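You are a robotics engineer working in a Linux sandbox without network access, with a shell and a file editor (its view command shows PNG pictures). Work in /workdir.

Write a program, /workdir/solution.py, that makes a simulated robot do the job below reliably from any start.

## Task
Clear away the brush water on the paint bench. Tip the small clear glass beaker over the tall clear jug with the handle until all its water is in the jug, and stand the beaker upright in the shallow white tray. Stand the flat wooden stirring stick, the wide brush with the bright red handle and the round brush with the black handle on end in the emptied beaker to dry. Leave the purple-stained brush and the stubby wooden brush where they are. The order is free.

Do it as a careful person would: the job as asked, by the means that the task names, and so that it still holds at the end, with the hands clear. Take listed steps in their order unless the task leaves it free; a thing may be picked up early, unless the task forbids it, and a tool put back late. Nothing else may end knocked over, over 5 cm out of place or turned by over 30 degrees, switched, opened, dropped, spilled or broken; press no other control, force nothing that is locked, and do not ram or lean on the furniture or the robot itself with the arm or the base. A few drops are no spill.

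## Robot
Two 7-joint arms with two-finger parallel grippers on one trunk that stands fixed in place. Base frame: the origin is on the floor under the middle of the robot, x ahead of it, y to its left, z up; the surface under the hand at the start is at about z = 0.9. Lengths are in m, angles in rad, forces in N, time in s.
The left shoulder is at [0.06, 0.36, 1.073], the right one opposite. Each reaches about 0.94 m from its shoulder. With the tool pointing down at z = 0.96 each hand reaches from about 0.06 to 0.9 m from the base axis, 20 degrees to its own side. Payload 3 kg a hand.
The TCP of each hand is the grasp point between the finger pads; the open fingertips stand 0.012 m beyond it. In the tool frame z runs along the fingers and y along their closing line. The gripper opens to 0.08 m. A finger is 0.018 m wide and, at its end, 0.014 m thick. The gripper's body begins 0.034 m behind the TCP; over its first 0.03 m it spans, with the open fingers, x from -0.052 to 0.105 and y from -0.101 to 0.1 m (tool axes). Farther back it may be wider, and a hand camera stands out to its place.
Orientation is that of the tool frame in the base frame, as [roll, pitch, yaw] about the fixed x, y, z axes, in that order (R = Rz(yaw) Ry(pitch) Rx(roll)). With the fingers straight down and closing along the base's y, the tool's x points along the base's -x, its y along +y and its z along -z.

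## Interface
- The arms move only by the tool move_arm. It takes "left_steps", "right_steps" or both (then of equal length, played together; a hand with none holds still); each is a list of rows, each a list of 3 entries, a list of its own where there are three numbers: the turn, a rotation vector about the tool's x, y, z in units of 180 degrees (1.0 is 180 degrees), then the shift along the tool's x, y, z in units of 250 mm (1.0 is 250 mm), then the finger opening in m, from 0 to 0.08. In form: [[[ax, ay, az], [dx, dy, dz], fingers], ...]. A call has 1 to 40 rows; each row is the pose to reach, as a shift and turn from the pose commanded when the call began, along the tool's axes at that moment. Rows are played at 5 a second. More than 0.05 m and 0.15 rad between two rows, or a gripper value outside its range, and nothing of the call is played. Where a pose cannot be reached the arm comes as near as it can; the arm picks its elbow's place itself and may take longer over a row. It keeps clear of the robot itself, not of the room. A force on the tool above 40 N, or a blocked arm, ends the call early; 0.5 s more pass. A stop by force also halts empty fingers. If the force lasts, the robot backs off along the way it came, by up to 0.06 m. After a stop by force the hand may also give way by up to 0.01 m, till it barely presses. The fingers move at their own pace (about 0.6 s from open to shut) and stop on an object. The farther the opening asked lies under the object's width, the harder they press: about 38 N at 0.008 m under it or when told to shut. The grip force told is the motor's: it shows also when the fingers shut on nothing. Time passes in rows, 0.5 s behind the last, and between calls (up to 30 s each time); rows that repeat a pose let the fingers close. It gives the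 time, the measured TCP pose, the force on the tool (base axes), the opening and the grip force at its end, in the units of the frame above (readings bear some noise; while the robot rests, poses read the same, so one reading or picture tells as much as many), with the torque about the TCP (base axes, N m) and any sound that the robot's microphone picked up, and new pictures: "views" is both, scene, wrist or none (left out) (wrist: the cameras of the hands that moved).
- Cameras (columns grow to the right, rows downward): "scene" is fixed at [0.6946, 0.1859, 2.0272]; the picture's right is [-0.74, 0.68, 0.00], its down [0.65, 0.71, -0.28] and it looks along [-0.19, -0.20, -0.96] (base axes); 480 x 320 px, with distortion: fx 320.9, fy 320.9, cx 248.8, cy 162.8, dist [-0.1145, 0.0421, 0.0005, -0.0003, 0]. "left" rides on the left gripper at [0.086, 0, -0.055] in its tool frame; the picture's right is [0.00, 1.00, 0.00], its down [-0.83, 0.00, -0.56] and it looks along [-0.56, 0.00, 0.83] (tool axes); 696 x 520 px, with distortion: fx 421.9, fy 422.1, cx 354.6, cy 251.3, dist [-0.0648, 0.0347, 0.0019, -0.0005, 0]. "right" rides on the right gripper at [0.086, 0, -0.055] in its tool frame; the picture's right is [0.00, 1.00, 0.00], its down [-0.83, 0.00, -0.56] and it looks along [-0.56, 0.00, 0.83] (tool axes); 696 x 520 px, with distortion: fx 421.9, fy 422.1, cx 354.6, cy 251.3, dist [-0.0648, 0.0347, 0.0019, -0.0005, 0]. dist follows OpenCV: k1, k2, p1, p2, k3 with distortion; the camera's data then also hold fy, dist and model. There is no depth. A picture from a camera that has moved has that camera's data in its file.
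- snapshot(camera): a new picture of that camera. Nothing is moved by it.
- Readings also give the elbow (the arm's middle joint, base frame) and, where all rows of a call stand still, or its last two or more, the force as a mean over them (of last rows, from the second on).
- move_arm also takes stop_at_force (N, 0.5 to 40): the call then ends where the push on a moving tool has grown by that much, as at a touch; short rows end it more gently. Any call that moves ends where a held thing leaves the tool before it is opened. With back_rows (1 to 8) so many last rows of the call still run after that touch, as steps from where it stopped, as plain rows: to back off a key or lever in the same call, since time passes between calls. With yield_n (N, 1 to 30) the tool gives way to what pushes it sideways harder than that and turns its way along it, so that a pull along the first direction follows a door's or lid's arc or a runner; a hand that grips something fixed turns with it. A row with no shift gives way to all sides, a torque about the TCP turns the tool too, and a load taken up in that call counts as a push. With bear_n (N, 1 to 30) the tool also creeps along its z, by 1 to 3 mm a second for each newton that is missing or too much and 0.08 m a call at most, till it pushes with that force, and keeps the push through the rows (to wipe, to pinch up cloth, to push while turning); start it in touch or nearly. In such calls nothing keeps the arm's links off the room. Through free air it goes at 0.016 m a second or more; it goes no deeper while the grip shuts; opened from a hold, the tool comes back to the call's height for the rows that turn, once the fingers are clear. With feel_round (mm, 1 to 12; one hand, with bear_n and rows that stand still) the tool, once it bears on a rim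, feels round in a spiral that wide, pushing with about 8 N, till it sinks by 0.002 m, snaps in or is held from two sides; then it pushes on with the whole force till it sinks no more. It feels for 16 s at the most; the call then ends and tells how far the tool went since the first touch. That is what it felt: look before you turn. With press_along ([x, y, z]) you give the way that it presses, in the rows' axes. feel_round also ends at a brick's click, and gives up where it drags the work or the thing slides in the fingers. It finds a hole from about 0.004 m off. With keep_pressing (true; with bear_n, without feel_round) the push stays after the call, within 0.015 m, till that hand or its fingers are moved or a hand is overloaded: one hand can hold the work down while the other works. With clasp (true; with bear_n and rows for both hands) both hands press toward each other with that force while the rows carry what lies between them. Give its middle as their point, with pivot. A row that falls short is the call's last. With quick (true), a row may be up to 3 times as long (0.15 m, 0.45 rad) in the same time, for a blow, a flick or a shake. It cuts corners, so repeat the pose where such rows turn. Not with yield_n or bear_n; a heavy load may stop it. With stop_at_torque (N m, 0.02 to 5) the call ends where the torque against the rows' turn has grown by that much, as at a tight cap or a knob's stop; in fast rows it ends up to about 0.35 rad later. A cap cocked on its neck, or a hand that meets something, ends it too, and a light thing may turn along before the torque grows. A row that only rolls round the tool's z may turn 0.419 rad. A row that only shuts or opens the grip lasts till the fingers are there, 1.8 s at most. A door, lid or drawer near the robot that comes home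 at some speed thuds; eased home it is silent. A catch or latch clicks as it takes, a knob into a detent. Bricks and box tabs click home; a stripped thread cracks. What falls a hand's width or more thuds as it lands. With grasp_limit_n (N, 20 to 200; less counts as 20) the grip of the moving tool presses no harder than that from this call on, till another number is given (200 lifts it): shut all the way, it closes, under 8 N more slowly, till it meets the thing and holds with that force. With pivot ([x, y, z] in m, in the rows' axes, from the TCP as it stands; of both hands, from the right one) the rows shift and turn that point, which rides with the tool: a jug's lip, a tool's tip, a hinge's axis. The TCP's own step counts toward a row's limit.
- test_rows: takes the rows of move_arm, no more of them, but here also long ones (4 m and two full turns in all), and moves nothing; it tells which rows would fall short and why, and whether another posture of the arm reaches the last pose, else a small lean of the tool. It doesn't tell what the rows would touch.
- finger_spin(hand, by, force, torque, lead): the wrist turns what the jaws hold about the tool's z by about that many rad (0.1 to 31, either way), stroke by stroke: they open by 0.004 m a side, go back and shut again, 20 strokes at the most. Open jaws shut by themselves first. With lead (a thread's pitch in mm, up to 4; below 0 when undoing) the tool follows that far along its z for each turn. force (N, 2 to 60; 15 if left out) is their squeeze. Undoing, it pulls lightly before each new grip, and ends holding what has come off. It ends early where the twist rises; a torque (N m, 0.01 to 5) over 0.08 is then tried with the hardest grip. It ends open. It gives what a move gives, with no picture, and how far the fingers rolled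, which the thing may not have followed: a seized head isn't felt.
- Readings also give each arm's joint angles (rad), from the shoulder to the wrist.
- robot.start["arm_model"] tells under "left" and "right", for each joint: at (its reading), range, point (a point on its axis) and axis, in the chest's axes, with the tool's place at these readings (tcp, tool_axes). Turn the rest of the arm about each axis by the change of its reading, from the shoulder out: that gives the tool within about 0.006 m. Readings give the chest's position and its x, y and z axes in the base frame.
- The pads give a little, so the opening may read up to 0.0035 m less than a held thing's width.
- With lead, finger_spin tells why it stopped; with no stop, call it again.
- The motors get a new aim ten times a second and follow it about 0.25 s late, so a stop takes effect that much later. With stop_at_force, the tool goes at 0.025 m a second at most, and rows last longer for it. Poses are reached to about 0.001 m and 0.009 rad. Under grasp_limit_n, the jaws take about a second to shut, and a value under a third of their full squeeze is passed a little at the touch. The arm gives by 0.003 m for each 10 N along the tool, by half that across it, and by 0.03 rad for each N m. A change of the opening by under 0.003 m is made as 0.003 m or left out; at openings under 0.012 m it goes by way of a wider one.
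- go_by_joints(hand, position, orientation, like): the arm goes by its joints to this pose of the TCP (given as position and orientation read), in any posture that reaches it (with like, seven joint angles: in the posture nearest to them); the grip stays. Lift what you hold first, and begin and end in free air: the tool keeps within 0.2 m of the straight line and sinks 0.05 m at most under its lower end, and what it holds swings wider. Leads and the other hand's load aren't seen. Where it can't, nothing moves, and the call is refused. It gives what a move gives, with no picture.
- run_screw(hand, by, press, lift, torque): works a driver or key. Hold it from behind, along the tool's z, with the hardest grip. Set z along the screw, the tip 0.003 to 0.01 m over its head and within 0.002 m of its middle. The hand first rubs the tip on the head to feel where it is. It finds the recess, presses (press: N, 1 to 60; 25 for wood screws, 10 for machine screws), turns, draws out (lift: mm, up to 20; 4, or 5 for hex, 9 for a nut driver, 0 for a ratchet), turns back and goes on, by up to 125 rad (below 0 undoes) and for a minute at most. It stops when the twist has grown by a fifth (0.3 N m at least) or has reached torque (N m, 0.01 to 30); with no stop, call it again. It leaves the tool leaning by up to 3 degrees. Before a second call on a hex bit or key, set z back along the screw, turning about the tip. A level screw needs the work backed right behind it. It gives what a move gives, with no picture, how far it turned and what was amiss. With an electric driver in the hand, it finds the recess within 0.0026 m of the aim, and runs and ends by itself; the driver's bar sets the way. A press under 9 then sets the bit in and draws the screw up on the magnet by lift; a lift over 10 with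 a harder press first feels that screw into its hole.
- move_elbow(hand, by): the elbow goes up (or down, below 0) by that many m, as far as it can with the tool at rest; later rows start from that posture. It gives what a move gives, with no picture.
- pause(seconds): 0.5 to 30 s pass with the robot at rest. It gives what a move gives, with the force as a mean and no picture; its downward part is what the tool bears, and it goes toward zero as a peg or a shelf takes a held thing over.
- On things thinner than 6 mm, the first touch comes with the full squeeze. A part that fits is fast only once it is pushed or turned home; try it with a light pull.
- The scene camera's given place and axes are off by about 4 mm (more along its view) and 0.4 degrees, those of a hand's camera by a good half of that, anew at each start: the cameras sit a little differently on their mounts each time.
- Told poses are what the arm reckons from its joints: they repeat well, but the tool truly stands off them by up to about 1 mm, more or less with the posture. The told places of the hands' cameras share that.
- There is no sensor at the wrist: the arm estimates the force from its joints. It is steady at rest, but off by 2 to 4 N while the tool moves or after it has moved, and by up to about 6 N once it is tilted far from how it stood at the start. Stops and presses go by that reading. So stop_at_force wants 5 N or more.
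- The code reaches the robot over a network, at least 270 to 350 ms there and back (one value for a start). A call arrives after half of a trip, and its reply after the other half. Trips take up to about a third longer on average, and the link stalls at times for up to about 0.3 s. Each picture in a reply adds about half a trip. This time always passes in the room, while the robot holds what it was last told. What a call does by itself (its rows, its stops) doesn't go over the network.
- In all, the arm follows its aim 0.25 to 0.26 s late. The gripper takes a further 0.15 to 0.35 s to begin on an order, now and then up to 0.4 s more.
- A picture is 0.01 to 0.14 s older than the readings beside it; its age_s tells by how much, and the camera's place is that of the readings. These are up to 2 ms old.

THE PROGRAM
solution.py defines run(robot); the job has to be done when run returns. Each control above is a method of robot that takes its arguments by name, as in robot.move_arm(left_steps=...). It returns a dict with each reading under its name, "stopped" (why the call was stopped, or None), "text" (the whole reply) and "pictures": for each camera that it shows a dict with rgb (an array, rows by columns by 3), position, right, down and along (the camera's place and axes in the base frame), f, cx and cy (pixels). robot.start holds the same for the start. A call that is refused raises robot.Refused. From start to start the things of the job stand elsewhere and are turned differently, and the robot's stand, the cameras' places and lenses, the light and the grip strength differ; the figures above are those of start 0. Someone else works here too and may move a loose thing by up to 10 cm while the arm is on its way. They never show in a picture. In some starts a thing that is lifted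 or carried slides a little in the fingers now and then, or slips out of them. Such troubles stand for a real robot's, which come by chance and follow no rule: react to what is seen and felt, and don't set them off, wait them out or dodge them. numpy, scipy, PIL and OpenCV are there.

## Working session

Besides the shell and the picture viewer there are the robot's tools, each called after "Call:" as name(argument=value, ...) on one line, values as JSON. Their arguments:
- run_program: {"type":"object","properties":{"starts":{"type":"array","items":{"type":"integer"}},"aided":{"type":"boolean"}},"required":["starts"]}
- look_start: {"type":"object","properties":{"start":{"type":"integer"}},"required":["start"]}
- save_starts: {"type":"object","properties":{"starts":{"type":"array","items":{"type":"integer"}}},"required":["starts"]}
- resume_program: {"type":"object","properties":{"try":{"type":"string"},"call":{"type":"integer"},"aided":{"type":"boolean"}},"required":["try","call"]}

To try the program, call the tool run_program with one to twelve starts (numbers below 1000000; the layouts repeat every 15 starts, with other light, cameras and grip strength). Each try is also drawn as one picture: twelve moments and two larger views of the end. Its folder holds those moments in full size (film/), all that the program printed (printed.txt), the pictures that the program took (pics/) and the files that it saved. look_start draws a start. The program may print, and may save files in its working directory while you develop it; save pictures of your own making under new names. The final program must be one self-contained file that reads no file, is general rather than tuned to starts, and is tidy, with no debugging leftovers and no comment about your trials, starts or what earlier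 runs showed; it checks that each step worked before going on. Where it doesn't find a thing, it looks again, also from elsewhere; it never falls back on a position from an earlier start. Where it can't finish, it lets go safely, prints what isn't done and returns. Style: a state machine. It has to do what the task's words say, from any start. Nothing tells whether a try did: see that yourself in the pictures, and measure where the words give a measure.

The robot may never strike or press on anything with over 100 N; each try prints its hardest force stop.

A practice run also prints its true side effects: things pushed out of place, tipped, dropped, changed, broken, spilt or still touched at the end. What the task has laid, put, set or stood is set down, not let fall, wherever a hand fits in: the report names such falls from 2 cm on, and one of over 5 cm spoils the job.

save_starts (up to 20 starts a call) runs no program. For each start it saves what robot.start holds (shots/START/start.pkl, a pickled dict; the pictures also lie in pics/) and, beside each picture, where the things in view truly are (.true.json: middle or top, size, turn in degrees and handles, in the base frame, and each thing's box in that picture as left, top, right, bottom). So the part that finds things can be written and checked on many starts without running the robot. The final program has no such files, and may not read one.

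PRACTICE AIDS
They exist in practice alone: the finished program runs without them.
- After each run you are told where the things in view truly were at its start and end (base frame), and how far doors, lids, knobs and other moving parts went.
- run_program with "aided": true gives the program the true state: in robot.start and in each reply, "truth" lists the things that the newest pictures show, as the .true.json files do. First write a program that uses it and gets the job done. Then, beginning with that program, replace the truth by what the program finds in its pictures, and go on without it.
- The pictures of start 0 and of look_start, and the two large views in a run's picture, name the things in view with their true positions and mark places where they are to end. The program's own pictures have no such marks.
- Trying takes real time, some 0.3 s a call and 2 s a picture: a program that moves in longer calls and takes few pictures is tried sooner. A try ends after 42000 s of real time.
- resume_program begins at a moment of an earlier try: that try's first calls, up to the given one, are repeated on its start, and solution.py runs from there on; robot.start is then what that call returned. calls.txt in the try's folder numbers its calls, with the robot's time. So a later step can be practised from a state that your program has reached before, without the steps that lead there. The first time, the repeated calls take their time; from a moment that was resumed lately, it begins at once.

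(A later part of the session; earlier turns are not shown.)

View /workdir/work/a.png

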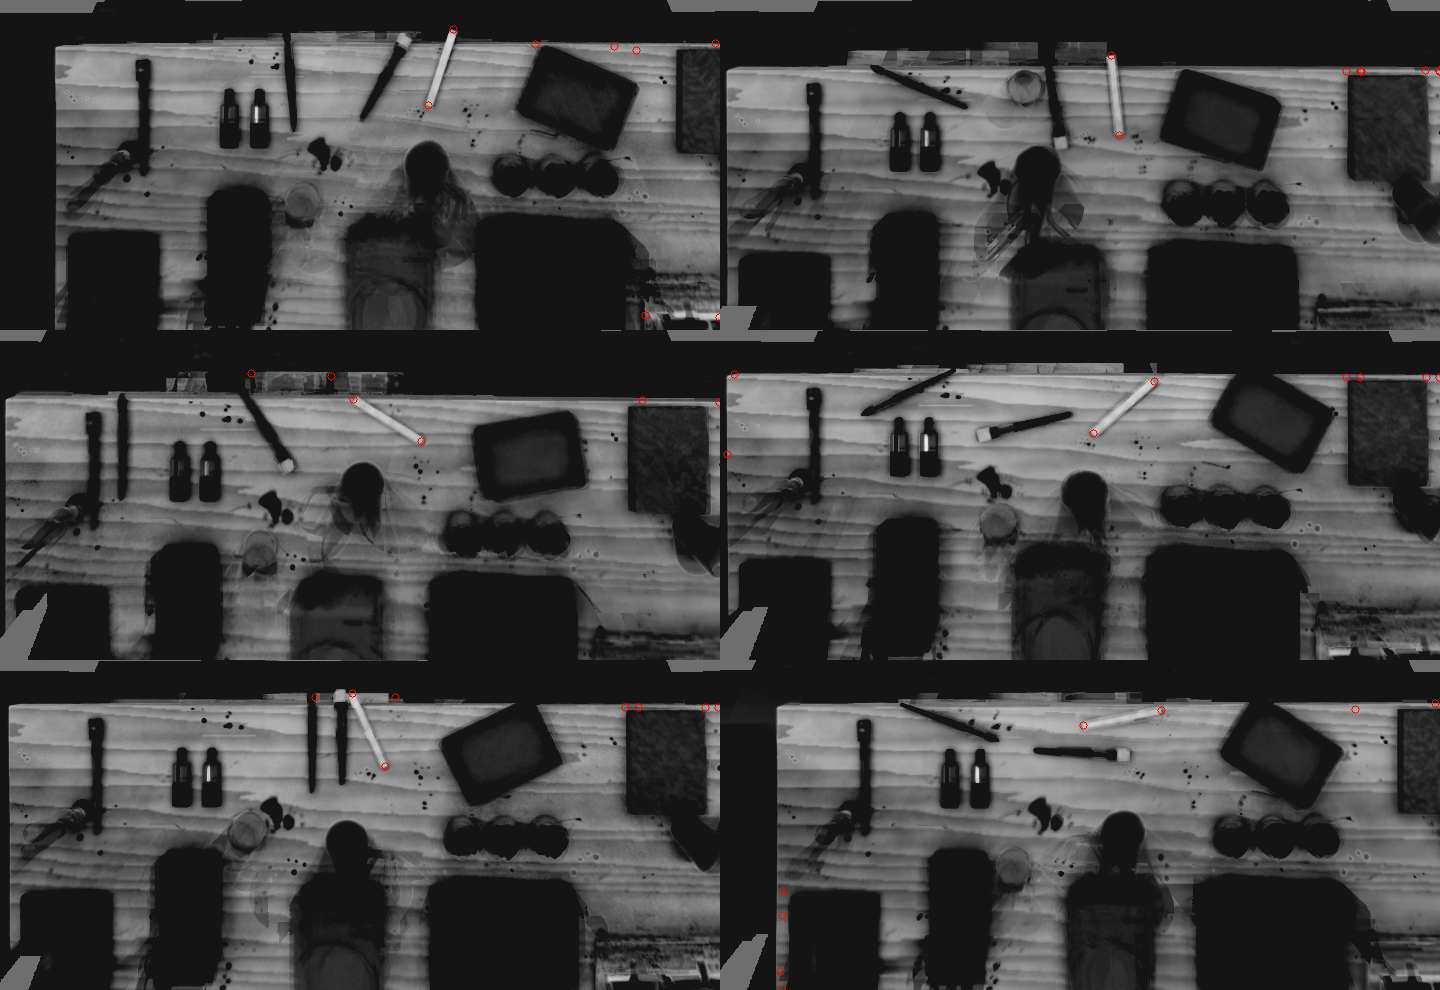

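```bash
cd /workdir/dev; ls -la; cat p0_head.py p1_view.py
```

```text
total 120
drwxr-xr-x 2 agent agent  4096 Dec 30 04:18 .
drwxr-xr-x 8 agent agent  4096 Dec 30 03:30 ..
-rw-r--r-- 1 agent agent 23903 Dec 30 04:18 _m.py
-rw-r--r-- 1 agent agent  1266 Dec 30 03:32 cam.py
-rw-r--r-- 1 agent agent  1828 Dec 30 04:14 data.py
-rw-r--r-- 1 agent agent  1328 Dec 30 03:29 e1.py
-rw-r--r-- 1 agent agent  2734 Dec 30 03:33 e2.py
-rw-r--r-- 1 agent agent  2714 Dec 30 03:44 e3.py
-rw-r--r-- 1 agent agent   777 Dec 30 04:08 e4.py
-rw-r--r-- 1 agent agent  1405 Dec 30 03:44 kin.py
-rw-r--r-- 1 agent agent  3711 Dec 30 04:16 p0_head.py
-rw-r--r-- 1 agent agent  4798 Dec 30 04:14 p1_view.py
-rw-r--r-- 1 agent agent 15394 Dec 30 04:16 p2_find.py
-rw-r--r-- 1 agent agent   868 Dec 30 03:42 sheet.py
-rw-r--r-- 1 agent agent   568 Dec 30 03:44 t1.py
-rw-r--r-- 1 agent agent   422 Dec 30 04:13 t2.py
-rw-r--r-- 1 agent agent  1202 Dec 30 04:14 t3.py
-rw-r--r-- 1 agent agent  1103 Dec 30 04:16 t4.py
-rw-r--r-- 1 agent agent   908 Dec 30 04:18 t5.py
-rw-r--r-- 1 agent agent  2820 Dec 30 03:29 xlib.py
"""Clear away the brush water.

A state machine for a two-armed robot. It surveys the bench with the hand
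cameras, pinches the beaker by its wall, empties it into the jug, stands it in
the tray and then stands the stick and the two brushes in it, bristles up.
Every thing is looked at again just before it is approached, every path is
checked against a model of the bench and of both arms, and every step is
checked by eye or by touch before the next one begins.
"""
import itertools
from collections import Counter, namedtuple

import cv2
import numpy as np
from scipy import ndimage
from scipy.spatial.transform import Rotation

TABLE = 0.9
UP = np.array([0.0, 0.0, 1.0])
HANDS = ("right", "left")
OTHER = {"right": "left", "left": "right"}
AREA = ((0.38, 1.04), (-0.82, 0.62))    # x and y range in which things are sought

Vessel = namedtuple("Vessel", "foot rim height tint")
BEAKER = Vessel(foot=0.033, rim=0.0405, height=0.09, tint=0.14)
JUG = Vessel(foot=0.045, rim=0.052, height=0.14, tint=0.2)
TRAY = (0.2, 0.14, 0.025)               # length, width, height
TRAY_FLOOR = 0.004
DISC_RADIUS, DISC_HEIGHT = 0.029, 0.006  # the tan layer in the beaker's bottom
HANDLE_REACH = 0.087                    # from the jug's axis to the bar of its handle


# ---------------------------------------------------------------- geometry

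def unit(v):
    v = np.asarray(v, float)
    return v / (np.linalg.norm(v, axis=-1, keepdims=True) + 1e-12)


def heading(angle):
    """Level unit vector(s) at this angle from the base's x axis."""
    angle = np.asarray(angle, float)
    return np.stack([np.cos(angle), np.sin(angle), 0 * angle], -1)


def azimuth(v):
    return np.arctan2(v[..., 1], v[..., 0])


def wrap(angle):
    return (angle + np.pi) % (2 * np.pi) - np.pi


def turn(vector):
    """Rotation matrices of rotation vectors, of any leading shape."""
    vector = np.asarray(vector, float)
    flat = Rotation.from_rotvec(vector.reshape(-1, 3)).as_matrix()
    return flat.reshape(vector.shape[:-1] + (3, 3))


def turn_vector(matrix):
    flat = Rotation.from_matrix(matrix.reshape(-1, 3, 3)).as_rotvec()
    return flat.reshape(matrix.shape[:-2] + (3,))


def axes_from(z, x):
    """Frame(s) with this z axis and the x axis nearest to x."""
    z, x = np.broadcast_arrays(unit(z), np.asarray(x, float))
    y = unit(np.cross(z, x))
    return np.stack([np.cross(y, z), y, z], -1)


def pose(axes, place):
    """4x4 pose(s)."""
    axes, place = np.asarray(axes, float), np.asarray(place, float)
    result = np.zeros(np.broadcast_shapes(axes.shape[:-2], place.shape[:-1]) + (4, 4))
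    result[..., :3, :3], result[..., :3, 3], result[..., 3, 3] = axes, place, 1
    return result


def shifted(poses, by):
    return pose(poses[..., :3, :3], poses[..., :3, 3] + by)


def apply(poses, points):
    """Points (m, 3) carried by pose(s) (..., 4, 4): (..., m, 3)."""
    return points @ np.swapaxes(poses[..., :3, :3], -1, -2) + poses[..., None, :3, 3]


def gap(a, b):
    """Distance and angle between poses."""
    angle = turn_vector(np.swapaxes(a[..., :3, :3], -1, -2) @ b[..., :3, :3])
    return np.linalg.norm(a[..., :3, 3] - b[..., :3, 3], axis=-1), np.linalg.norm(angle, axis=-1)


def box_corners(low, high):
    return np.array(list(itertools.product(*zip(low, high))))


def finger_boxes(opening):
    """Tips and stems of both fingers, as (low, high) corners in the tool frame."""
    boxes = []
    for side in (1, -1):
        for half, thick, back, front in ((0.009, 0.015, -0.01, 0.012), (0.011, 0.026, -0.034, -0.01)):
            ys = sorted((side * opening / 2, side * (opening / 2 + thick)))
            boxes.append(((-half, ys[0], back), (half, ys[1], front)))
    return boxes


# ---------------------------------------------------------------- pictures

LIGHT, PALE, RED, SEEN = range(4)


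class View:
    """A hand camera's picture, with its colours told relative to the bench's wood.

    The channels are logarithmic: LIGHT is brightness, PALE is blue over red
    (0 on wood, about 0.55 on anything grey) and RED is red over green. SEEN is
    0 outside the picture and on the camera's own fingers.
    """

    def __init__(self, picture, tool, opening, wood=None):
        self.eye = np.array(picture["position"], float)
        axes = np.array([picture[name] for name in ("right", "down", "along")], float).T
        self.axes = Rotation.from_matrix(axes).as_matrix()
        self.focal = np.array([picture["f"], picture.get("fy", picture["f"])])
        self.centre = np.array([picture["cx"], picture["cy"]])
        self.distortion = picture.get("dist", np.zeros(5))
        smooth = cv2.GaussianBlur(np.asarray(picture["rgb"], np.float32), (0, 0), 0.9)
        r, g, b = np.moveaxis(np.log(smooth + 8), -1, 0)
        seen = np.ones(r.shape, np.uint8)
        for low, high in finger_boxes(opening):
            corners = box_corners(np.array(low) - 0.003, np.array(high) + 0.003)
            outline = cv2.convexHull(self.project(apply(tool, corners)).astype(np.int32))
            cv2.fillConvexPoly(seen, outline, 0)
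        self.image = np.dstack([(r + g + b) / 3, b - r, r - g, seen]).astype(np.float32)
        self.wood = self._wood_colour(wood)
        self.image[..., :SEEN] -= self.wood

    def _wood_colour(self, guess):
        colours = self.sample(Grid(((0.55, 0.95), AREA[1]), 0.005).points(TABLE))
        colours = colours[colours[..., SEEN] > 0.99, :SEEN]
        wood = np.median(colours, 0) if guess is None else guess
        for _ in range(3):
            alike = colours[(np.abs(colours - wood) < (0.5, 0.12, 0.07)).all(1)]
            if len(alike) > 150:
                wood = np.median(alike, 0)
        return wood

    def project(self, points):
        """Pixel coordinates; far outside the picture for what the lens can't see."""
        local = ((points - self.eye) @ self.axes).astype(np.float32)
        depth = np.maximum(local[..., 2], 1e-3)
        x, y = np.clip(local[..., 0] / depth, -2, 2), np.clip(local[..., 1] / depth, -2, 2)
        k1, k2, p1, p2, k3 = map(float, self.distortion)
        r2 = x * x + y * y
        radial = 1 + r2 * (k1 + r2 * (k2 + r2 * k3))
        radial = np.maximum(radial, 0.7)
        bent = np.stack([x * radial + 2 * p1 * x * y + p2 * (r2 + 2 * x * x),
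                         y * radial + 2 * p2 * x * y + p1 * (r2 + 2 * y * y)], -1)
        return (bent * self.focal + self.centre).astype(np.float32)

    def sample(self, points, image=None):
        """The channels at the pixels that show these points (..., 3)."""
        image = self.image if image is None else image
        pixels = self.project(points).reshape(-1, 2)
        padded = np.pad(pixels, ((0, -len(pixels) % 256), (0, 0))).reshape(-1, 256, 2)
        values = cv2.remap(image, padded, None, cv2.INTER_LINEAR)
        return values.reshape(-1, image.shape[2])[:len(pixels)].reshape(points.shape[:-1] + (-1,))

    def across(self, points, tangents, outward, pixels):
        """Steps of so many pixels across an outline, pointing out of the thing."""
        rays = points - self.eye
        normals = unit(np.cross(tangents, rays))
        normals *= np.where((normals * outward).sum(-1, keepdims=True) < 0, -1, 1)
        return normals * np.linalg.norm(rays, axis=-1, keepdims=True) * pixels / self.focal[0]


class Grid:
    """Square cells over a part of the bench; rows run along x and columns along y."""

    def __init__(self, area, cell):
        self.cell = cell
        self.xs, self.ys = (np.arange(low, high, cell) for low, high in area)
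        self.shape = (len(self.xs), len(self.ys))

    def points(self, z):
        return np.stack(np.broadcast_arrays(self.xs[:, None], self.ys[None, :], z), -1)

    def index(self, points):
        """Row and column of the cells nearest to the points."""
        return tuple(np.clip(np.rint((points[..., i] - marks[0]) / self.cell).astype(int), 0, len(marks) - 1)
                     for i, marks in enumerate((self.xs, self.ys)))

    def offsets(self, reach):
        """The x and y of the cells of a filter kernel."""
        steps = np.arange(-round(reach / self.cell), round(reach / self.cell) + 1) * self.cell
        return np.meshgrid(steps, steps, indexing="ij")

    def peaks(self, scores, count, apart):
        """(row, column) of the best local maxima."""
        tops = np.argwhere(scores == ndimage.maximum_filter(scores, int(2 * apart / self.cell) | 1))
        return [tuple(top) for top in tops[np.argsort(-scores[tuple(tops.T)])[:count]]]
```

```bash
cd /workdir/dev; cat p2_find.py; cat data.py t4.py t5.py
```

```text
# ---------------------------------------------------------------- finding things

Found = namedtuple("Found", "pose score")
GLASSY = np.array([0.5, 1.0, 0.0])      # what glass or white paint adds to the wood's colour


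def climb(score, start, steps, rounds=4):
    """Pattern search for the best parameters; score takes rows of them."""
    moves = np.array(list(itertools.product((0, -1, 1), repeat=len(start))))
    best, steps = np.array(start, float), np.array(steps, float)
    for _ in range(rounds):
        for _ in range(8):
            scores = score(best + moves * steps)
            choice = np.argmax(scores)
            best = best + moves[choice] * steps
            if choice == 0:
                break
        steps = steps / 2
    return best, scores[choice]


def level_poses(values, z):
    """Poses of things standing at height z, from rows of x, y and, if given, heading."""
    angle = values[..., 2] if values.shape[-1] > 2 else 0 * values[..., 0]
    return pose(turn(UP * angle[..., None]), np.stack([values[..., 0], values[..., 1], 0 * angle + z], -1))


def views_of(views, place, count):
    """The nearest few views that show this place."""
    ring = place + 0.03 * heading(np.arange(8) * np.pi / 4)
    showing = [view for view in views if view.sample(ring)[:, SEEN].mean() > 0.7]
    return sorted(showing, key=lambda view: np.linalg.norm(view.eye - place))[:count]


def area_round(place, reach):
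    return tuple((max(low, place[i] - reach), min(high, place[i] + reach))
                 for i, (low, high) in enumerate(AREA))


def edge_steps(view, points, steps):
    """Colour just inside less colour just outside, and whether both are seen."""
    inside, outside = view.sample(points - steps), view.sample(points + steps)
    return (inside - outside)[..., :SEEN], (inside[..., SEEN] * outside[..., SEEN] > 0.99)


def mean_seen(values, seen):
    """Mean over all views' probes; what is barely seen counts for less."""
    return (sum((v * s).sum(-1) for v, s in zip(values, seen))
            / np.maximum(sum(s.sum(-1) for s in seen), 0.7 * seen[0].shape[-1]))


def vessel_outline(view, shape, foot, on_white):
    """Probes on a vessel's outline, from the middle of its foot: places, steps and signs."""
    toward = view.eye - foot
    flare = (shape.rim - shape.foot) / shape.height
    facing = azimuth(toward)
    half = np.arccos(min((shape.foot + flare * toward[2]) / np.hypot(*toward[:2]), 1))
    circle = np.linspace(0, 2 * np.pi, 40, endpoint=False)
    rings = [(circle, shape.rim, shape.height, 1)]
    if on_white:
        rings.append((circle, DISC_RADIUS, DISC_HEIGHT, -1))
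    else:
        rings.append((facing + np.linspace(-1.3, 1.3, 16), shape.foot, 0.002, 1))
    parts = [(heading(a) * radius + UP * z, heading(a + np.pi / 2), heading(a), sign + 0 * a)
             for a, radius, z, sign in rings]
    zs = np.linspace(0.1, 0.9, 10)[:, None] * shape.height
    for out in heading(facing + np.array([half, -half])):
        parts.append((out * (shape.foot + flare * zs) + UP * zs, UP + out * flare + 0 * zs,
                      out + 0 * zs, np.full(len(zs), float(half > 0))))
    places, tangents, outward, signs = map(np.concatenate, zip(*parts))
    return places, view.across(foot + places, tangents, outward, 2.5), signs


def fit_vessel(views, shape, foot, on_white):
    views = views_of(views, foot + UP * shape.height / 2, 5)
    if not views:
        return Found(pose(np.eye(3), foot), 0.0)
    outlines = [vessel_outline(view, shape, foot, on_white) for view in views]

    def score(values):
        feet = level_poses(values, foot[2])[:, None, :3, 3]
        values, seen = [], []
        for view, (places, steps, signs) in zip(views, outlines):
            step, both = edge_steps(view, feet + places, steps)
            values.append(np.tanh(np.where(signs < 0, -step[..., PALE], step @ GLASSY) / shape.tint))
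            seen.append(both & (signs != 0))
        return mean_seen(values, seen)

    best, value = climb(score, foot[:2], (0.003, 0.003))
    return Found(level_poses(best, foot[2]), value)


def find_vessel(views, shape, area=AREA, floor=TABLE, on_white=False, not_near=None):
    """The best upright vessel of this shape: its circles vote for places, its outline decides."""
    grid = Grid(area, 0.003)
    circles = [(shape.rim, shape.height, 1),
               (DISC_RADIUS, DISC_HEIGHT, -1) if on_white else (shape.foot, 0.0, 1)]
    kx, ky = grid.offsets(shape.rim + 0.008)
    radii = np.hypot(kx, ky) + 1e-9
    votes, cover = np.zeros(grid.shape), np.zeros(grid.shape)
    for view, (radius, z, sign) in itertools.product(views, circles):
        plane = view.sample(grid.points(floor + z))
        seen = cv2.erode((plane[..., SEEN] > 0.99).astype(np.float32), np.ones((3, 3)))
        slopes = np.array(np.gradient(plane[..., PALE]))
        slopes *= sign * seen / (np.hypot(*slopes) + 0.04)
        ring = np.exp(-((radii - radius) / 0.003) ** 2)
        ring /= ring.sum()
        for slope, k in zip(slopes, (kx, ky)):
            votes -= cv2.filter2D(slope, -1, ring * k / radii, borderType=cv2.BORDER_CONSTANT)
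        cover += cv2.filter2D(seen, -1, ring, borderType=cv2.BORDER_CONSTANT)
    votes /= cover + 1.5
    feet = grid.points(floor)
    if not_near is not None:
        votes[np.linalg.norm((feet - not_near)[..., :2], axis=-1) < 0.08] = -1
    fits = [fit_vessel(views, shape, feet[top], on_white) for top in grid.peaks(votes, 5, 0.012)]
    return max(fits, key=lambda fit: fit.score)


def jug_handle(views, foot):
    """Heading of the jug's handle: where a pale upright bar stands off its wall."""
    angles = np.radians(np.arange(0, 360, 3))
    bars = foot + heading(angles)[:, None] * HANDLE_REACH + UP * np.linspace(0.055, 0.11, 7)[:, None]
    values, seen = [], []
    for view in views_of(views, foot + UP * 0.08, 8):
        steps = unit(np.cross(UP, bars - view.eye)) * 0.011
        middle, left, right = (view.sample(bars + steps * side) for side in (0, 1, -1))
        ridge = np.minimum(*((middle - flank)[..., :SEEN] @ GLASSY for flank in (left, right)))
        values.append(np.tanh(ridge / 0.1))
        seen.append(middle[..., SEEN] * left[..., SEEN] * right[..., SEEN] > 0.99)
    return angles[np.argmax(mean_seen(values, seen))] if values else 0.0


def mosaic(views, grid, z, channel):
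    """Median over the views of a function of the colour, on a level plane; NaN where unseen."""
    planes = [view.sample(grid.points(z)) for view in views]
    stack = np.sort([np.where(p[..., SEEN] > 0.99, channel(p), np.nan) for p in planes], 0)
    count = (~np.isnan(stack)).sum(0)[None]
    middle = [np.take_along_axis(stack, np.maximum(i, 0), 0)[0] for i in ((count - 1) // 2, count // 2)]
    return (middle[0] + middle[1]) / 2


def best_turns(grid, image, kernel, reach, angles):
    """For every cell the best match of a turned template, and the angle of it."""
    kx, ky = grid.offsets(reach)
    matches = np.array([
        cv2.filter2D(image, -1, kernel(kx * np.cos(a) + ky * np.sin(a), ky * np.cos(a) - kx * np.sin(a)),
                     borderType=cv2.BORDER_CONSTANT) for a in angles])
    return matches.max(0), angles[matches.argmax(0)]


def share(mask):
    return mask / mask.sum()


def whiteness(colour):
    return np.clip(colour[..., PALE] / 0.4, 0, 1) * np.clip(colour[..., LIGHT] / 0.3 + 0.4, 0, 1)


def fit_tray(views, start):
    views = views_of(views, np.array([*start[:2], TABLE]), 4)
    if not views:
        return Found(level_poses(start, TABLE), 0.0)
    sides = []
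    for axis, sign in itertools.product((0, 1), (1, -1)):
        out, along = np.eye(3)[axis] * sign, np.eye(3)[1 - axis]
        marks = np.linspace(-0.42, 0.42, 14)[:, None] * TRAY[1 - axis]
        sides.append((out * TRAY[axis] / 2 + along * marks + UP * TRAY[2], out + 0 * marks))
    rim, outward = map(np.concatenate, zip(*sides))
    floor = box_corners((-0.07, -0.04, TRAY_FLOOR), (0.07, 0.04, TRAY_FLOOR))[::2]
    floor = np.concatenate([floor, floor * (0, 1, 1), floor * (1, 0, 1)])

    def score(values):
        poses = level_poses(values, TABLE)
        values, seen, white, shown = [], [], [], []
        for view in views:
            outer, lip, wall = (view.sample(apply(poses, rim + outward * d)) for d in (0.003, -0.002, -0.009))
            values.append(np.tanh((lip - outer)[..., :SEEN] @ GLASSY / 0.3)
                          + np.tanh((lip - wall)[..., LIGHT] / 0.15) / 2)
            seen.append(outer[..., SEEN] * wall[..., SEEN] > 0.99)
            inside = view.sample(apply(poses, floor))
            white.append(whiteness(inside))
            shown.append(inside[..., SEEN] > 0.99)
        return mean_seen(values, seen) * mean_seen(white, shown)

    best, value = climb(score, start, (0.004, 0.004, 0.04))
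    return Found(level_poses(best, TABLE), value)


def find_tray(views, area=AREA):
    """The white rectangle of the tray's size that has a raised lip all round."""
    def template(u, v):
        beyond = np.maximum(abs(u) - TRAY[0] / 2, abs(v) - TRAY[1] / 2)
        return share(beyond < 0) - share((beyond > 0) & (beyond < 0.015))

    grid = Grid(area, 0.004)
    image = np.nan_to_num(mosaic(views, grid, TABLE + TRAY[2], whiteness), nan=0.3)
    match, angle = best_turns(grid, image, template, 0.145, np.radians(np.arange(0, 180, 6)))
    places = grid.points(TABLE)
    fits = [fit_tray(views, np.array([*places[top][:2], angle[top]])) for top in grid.peaks(match, 4, 0.03)]
    return max(fits, key=lambda fit: fit.score)


def redness(colour):
    return np.clip((colour[..., RED] - 0.15) / 0.7, 0, 1)


def blackness(colour):
    return np.clip((-colour[..., LIGHT] - 0.15) / 0.6, 0, 1) * np.clip(colour[..., PALE] / 0.3, 0.3, 1)


def birchness(colour):
    """Greater on the stick's light wood than on the bench or on anything white."""
    off_colour = np.maximum(abs(colour[..., PALE] - 0.03) - 0.1, 0)
    return np.clip(2.5 * (colour[..., LIGHT] - 1.5 * colour[..., RED] - 3 * off_colour), -1, 1.6)


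# A rod's frame has its origin at the end that goes down, x along it and z up as it lies.
# handle is the length of its evenly coloured part and radii are the half widths at both ends of that.
Rod = namedtuple("Rod", "name length handle radii thickness head likeness grips")
RODS = {
    "stick": Rod("stirring stick", 0.16, 0.16, (0.008, 0.008), 0.005, 0.008, birchness, (0.146, 0.134)),
    "wide": Rod("wide red brush", 0.196, 0.12, (0.0035, 0.007), 0.014, 0.012, redness, (0.141, 0.13)),
    "round": Rod("round black brush", 0.214, 0.14, (0.0035, 0.007), 0.014, 0.007, blackness, (0.168, 0.15)),
}


def rod_poses(values):
    """Rod poses from rows of the lower end's x, y, z, the heading and the rise."""
    tilt = turn(np.array([0.0, -1.0, 0.0]) * values[..., 4:5])
    return pose(turn(UP * values[..., 3:4]) @ tilt, values[..., :3])


def rod_score(views, rod, poses, span=(0.0, 1.0), pixels=2.5):
    """How well poses (n, 4, 4) fit a rod: both long edges, both ends of the handle and the ferrule."""
    marks = np.linspace(max(span[0], 0.004), min(span[1], rod.handle - 0.004), 20)
    radius = np.interp(marks, (0, rod.handle), rod.radii)
    origin, along = poses[:, None, :3, 3], poses[:, None, :3, 0]
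    spine = origin + along * marks[:, None]
    ends = [(mark, sign) for mark, sign in ((0.0, -1), (rod.handle, 1)) if span[0] <= mark <= span[1]]
    ferrule = [mark for mark in rod.handle + np.array([0.008, 0.016, 0.024]) if mark < min(span[1], rod.length)]
    values, seen = [], []
    for view in views:
        rays = spine - view.eye
        side = unit(np.cross(along, rays))
        step = np.linalg.norm(rays, axis=-1, keepdims=True) * pixels / view.focal[0]
        half = radius[:, None]
        if rod.handle == rod.length:
            flat = abs((side * poses[:, None, :3, 2]).sum(-1, keepdims=True))
            half = half * np.sqrt(np.maximum(1 - flat ** 2, 0)) + rod.thickness / 2 * flat
        inner, outer = np.maximum(half - step, 0), half + step
        colours = [view.sample(spine + side * offset) for offset in (inner, outer, -inner, -outer)]
        like = [rod.likeness(colour) for colour in colours]
        left, right = np.tanh(1.5 * (like[0] - like[1])), np.tanh(1.5 * (like[2] - like[3]))
        value = [0.6 * np.minimum(left, right) + 0.2 * (left + right)]
        shown = [colours[1][..., SEEN] * colours[3][..., SEEN] > 0.99]
        for mark, sign in ends:
            reach = 1.5 * step[:, :1] * sign
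            inside, outside = (view.sample(origin + along * (mark + d)) for d in (-reach, reach))
            value.append(np.tanh(1.5 * (rod.likeness(inside) - rod.likeness(outside))).repeat(2, -1))
            shown.append((outside[..., SEEN] > 0.99).repeat(2, -1))
        if ferrule:
            metal = view.sample(origin + along * np.array(ferrule)[:, None])
            value.append(np.clip(metal[..., PALE] / 0.3, 0, 1) * 2 - 1)
            shown.append(metal[..., SEEN] > 0.99)
        values.append(np.concatenate(value, -1))
        seen.append(np.concatenate(shown, -1))
    return mean_seen(values, seen)


def fit_rod(views, rod, start, level=True):
    """The rod nearest to this pose: at the same height and rise or, if not level, at any."""
    middle = apply(start, np.array([[rod.handle / 2, 0, 0]]))[0]
    views = views_of(views, middle, 5)
    if not views:
        return Found(start, 0.0)
    known = np.array([*middle, azimuth(start[:3, 0]), np.arcsin(start[2, 0])])
    free = [0, 1, 3] if level else [0, 1, 2, 3, 4]

    def poses(values):
        full = np.tile(known, (len(values), 1))
        full[:, free] = values
        centred = rod_poses(full)
        return shifted(centred, -centred[:, :3, 0] * rod.handle / 2)

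    steps = np.array([0.002, 0.002, 0.002, 0.03, 0.03])[free]
    rough, _ = climb(lambda v: rod_score(views, rod, poses(v), pixels=6), known[free], steps * 2, 2)
    best, value = climb(lambda v: rod_score(views, rod, poses(v)), rough, steps / 2, 3)
    return Found(poses(best[None])[0], value)


def rod_guesses(views, rod, area):
    """Rough poses of things on the bench that have the rod's colour and shape, either way round."""
    def template(u, v):
        along = abs(u) < rod.handle / 2
        beside = along & (abs(v) > rod.radii[1] + 0.001) & (abs(v) < rod.radii[1] + 0.007)
        beyond = ~along & (abs(u) < rod.handle / 2 + 0.008) & (abs(v) < 0.005)
        return share(along & (abs(v) < 0.8 * np.mean(rod.radii))) - 0.85 * share(beside) - 0.15 * share(beyond)

    grid, z = Grid(area, 0.002), TABLE + rod.thickness / 2
    image = mosaic(views, grid, z, rod.likeness)
    blurred = ndimage.median_filter(np.nan_to_num(image)[::5, ::5], 7)
    level = cv2.resize(blurred, image.shape[::-1])
    image = np.nan_to_num(np.clip(image - level, -0.3, 1))
    match, angle = best_turns(grid, image, template, rod.handle / 2 + 0.012, np.radians(np.arange(0, 180, 4)))
    places = grid.points(z)
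    flips = (0,) if rod.handle == rod.length else (0, np.pi)
    return [rod_poses(np.array([*(places[top] - heading(a) * rod.handle / 2), a, 0]))
            for top in grid.peaks(match, 4, 0.015) for a in angle[top] + flips]


def find_rod(views, rod, area=AREA):
    """The best rod of this kind that lies flat on the bench."""
    return max((fit_rod(views, rod, guess) for guess in rod_guesses(views, rod, area)), key=lambda fit: fit.score)


import glob,json,pickle,cv2,numpy as np,os
def loadpic(f):
    c=json.load(open(f[:-4]+'.json')); c['rgb']=np.ascontiguousarray(cv2.imread(f)[...,::-1]); c['name']=os.path.basename(f)[:-4]; c['cam']=c['name'].split('_')[1]; return c
def tru(T):
    d={}
    for L in T:
        for t in L: d[t['name']]=t
    j=d['water jug']; a=np.radians(j['yaw'])
    o={'beaker':np.array(d['glue size beaker']['centre'][:2]),'jug':np.array(j['centre'][:2])-0.022*np.array([np.cos(a),np.sin(a)]),'handle':a,
       'tray':(np.array(d['white paint tray']['top'][:2]),np.radians(d['white paint tray']['yaw']))}
    for k,n in(('stick','stirring stick'),('wide','wide wash brush'),('round','big round brush')): o[k]=(np.array(d[n]['centre'][:2]),np.radians(d[n]['yaw']))
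    return o
def survey(s):
    d=glob.glob(f'/workdir/runs/00[567]_start{s}')[0]
    return [loadpic(f) for f in sorted(glob.glob(d+'/pics/*.png')) if 'scene' not in f],tru(pickle.load(open(d+'/truth.pkl','rb')))
def start(s):
    d=f'/workdir/shots/{s}/pics/'
    return [loadpic(d+f'000_{c}.png') for c in('left','right')],tru([json.load(open(d+f'000_{c}.true.json'))['things'] for c in('scene','left','right')])
def module(*parts):
    import types
    src=''.join(open(f).read() for p in parts for f in sorted(glob.glob(f'/workdir/dev/p{p}_*.py')))
    open('/workdir/dev/_m.py','w').write(src); import importlib,_m; return importlib.reload(_m)
def toolof(M,c):
    A=np.array([c[k] for k in('right','down','along')]).T
    Ct=np.array([[0,1,0],[-0.8266,0,-0.5627],[-0.5627,0,0.8266]]).T
    R=A@Ct.T; return M.pose(R,np.array(c['position'])-R@[0.086,0,-0.055])
def views(M,P):
    W={};V=[]
    for c in P:
        v=M.View(c,toolof(M,c),c.get('opening',0.08),W.get(c['cam'])); W.setdefault(c['cam'],v.wood); v.rgb=c['rgb']; v.name=c['name']; V.append(v)
    return V
from data import *; import time,sys
M=module(0,1,2); np.set_printoptions(precision=1,suppress=True,linewidth=200)
for s in (range(15,30) if sys.argv[1]=='s' else range(15)):
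    P,T=(survey if sys.argv[1]=='s' else start)(s); t0=time.time(); V=views(M,P); o=f'{s} '
    j=M.find_vessel(V,M.JUG); b=M.find_vessel(V,M.BEAKER,not_near=j.pose[:3,3]); t1=time.time()
    for n,f in(('jug',j),('beaker',b)): o+=f'{n[0]} {(f.pose[:2,3]-T[n])*1000} {f.score:.2f} '
    o+=f'h {np.degrees(M.wrap(M.jug_handle(V,j.pose[:3,3])-T["handle"])):.0f} '
    f=M.find_tray(V); o+=f't {(f.pose[:2,3]-T["tray"][0])*1000} {np.degrees(M.wrap(2*(M.azimuth(f.pose[:3,0])-T["tray"][1]))/2):.0f} {f.score:.2f} '; t2=time.time()
    for k,r in M.RODS.items():
        f=M.find_rod(V,r); c=M.apply(f.pose,np.array([[r.length/2,0,0]]))[0]; u=M.heading(T[k][1])[:2]; e=c[:2]-T[k][0]; da=M.azimuth(f.pose[:3,0])-T[k][1]
        o+=f'{k[0]} {np.array([e@u,e[1]*u[0]-e[0]*u[1]])*1000} {np.degrees(M.wrap(2*da)/2 if k=="stick" else M.wrap(da)):.0f} {f.score:.2f} '
    print(o,f'{t1-t0:.0f} {t2-t1:.0f} {time.time()-t2:.0f}',flush=True)
from data import *; import time,sys; from cam import save
M=module(0,1,2); np.set_printoptions(precision=2,suppress=True,linewidth=200); r=M.RODS['stick']; ims=[]
for s in (17,19,21,22,23,25):
    P,T=survey(s); V=views(M,P)
    F=[M.fit_rod(V,r,g) for g in M.rod_guesses(V,r,M.AREA)]
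    tp=M.rod_poses(np.array([*(T['stick'][0]-M.heading(T['stick'][1])[:2]*.08),.9025,T['stick'][1],0])); ft=M.fit_rod(V,r,tp)
    print(s,[(f.pose[:2,3],round(float(f.score),2)) for f in F],'true',ft.pose[:2,3],round(ft.score,2))
    g=M.Grid(M.AREA,0.002); im=np.nan_to_num(M.mosaic(V,g,.9025,r.likeness)); im=np.dstack([np.clip(im*90+110,0,255).astype(np.uint8)]*3).copy()
    for f in F:
        i,j=g.index(M.apply(f.pose,np.array([[0,0,0],[.16,0,0.]])))
        for a,b in zip(i,j): cv2.circle(im,(int(b),int(a)),4,(255,0,0),1)
    ims.append(im)
save('a.png',np.vstack([np.hstack(ims[i:i+2]) for i in range(0,6,2)]))
```

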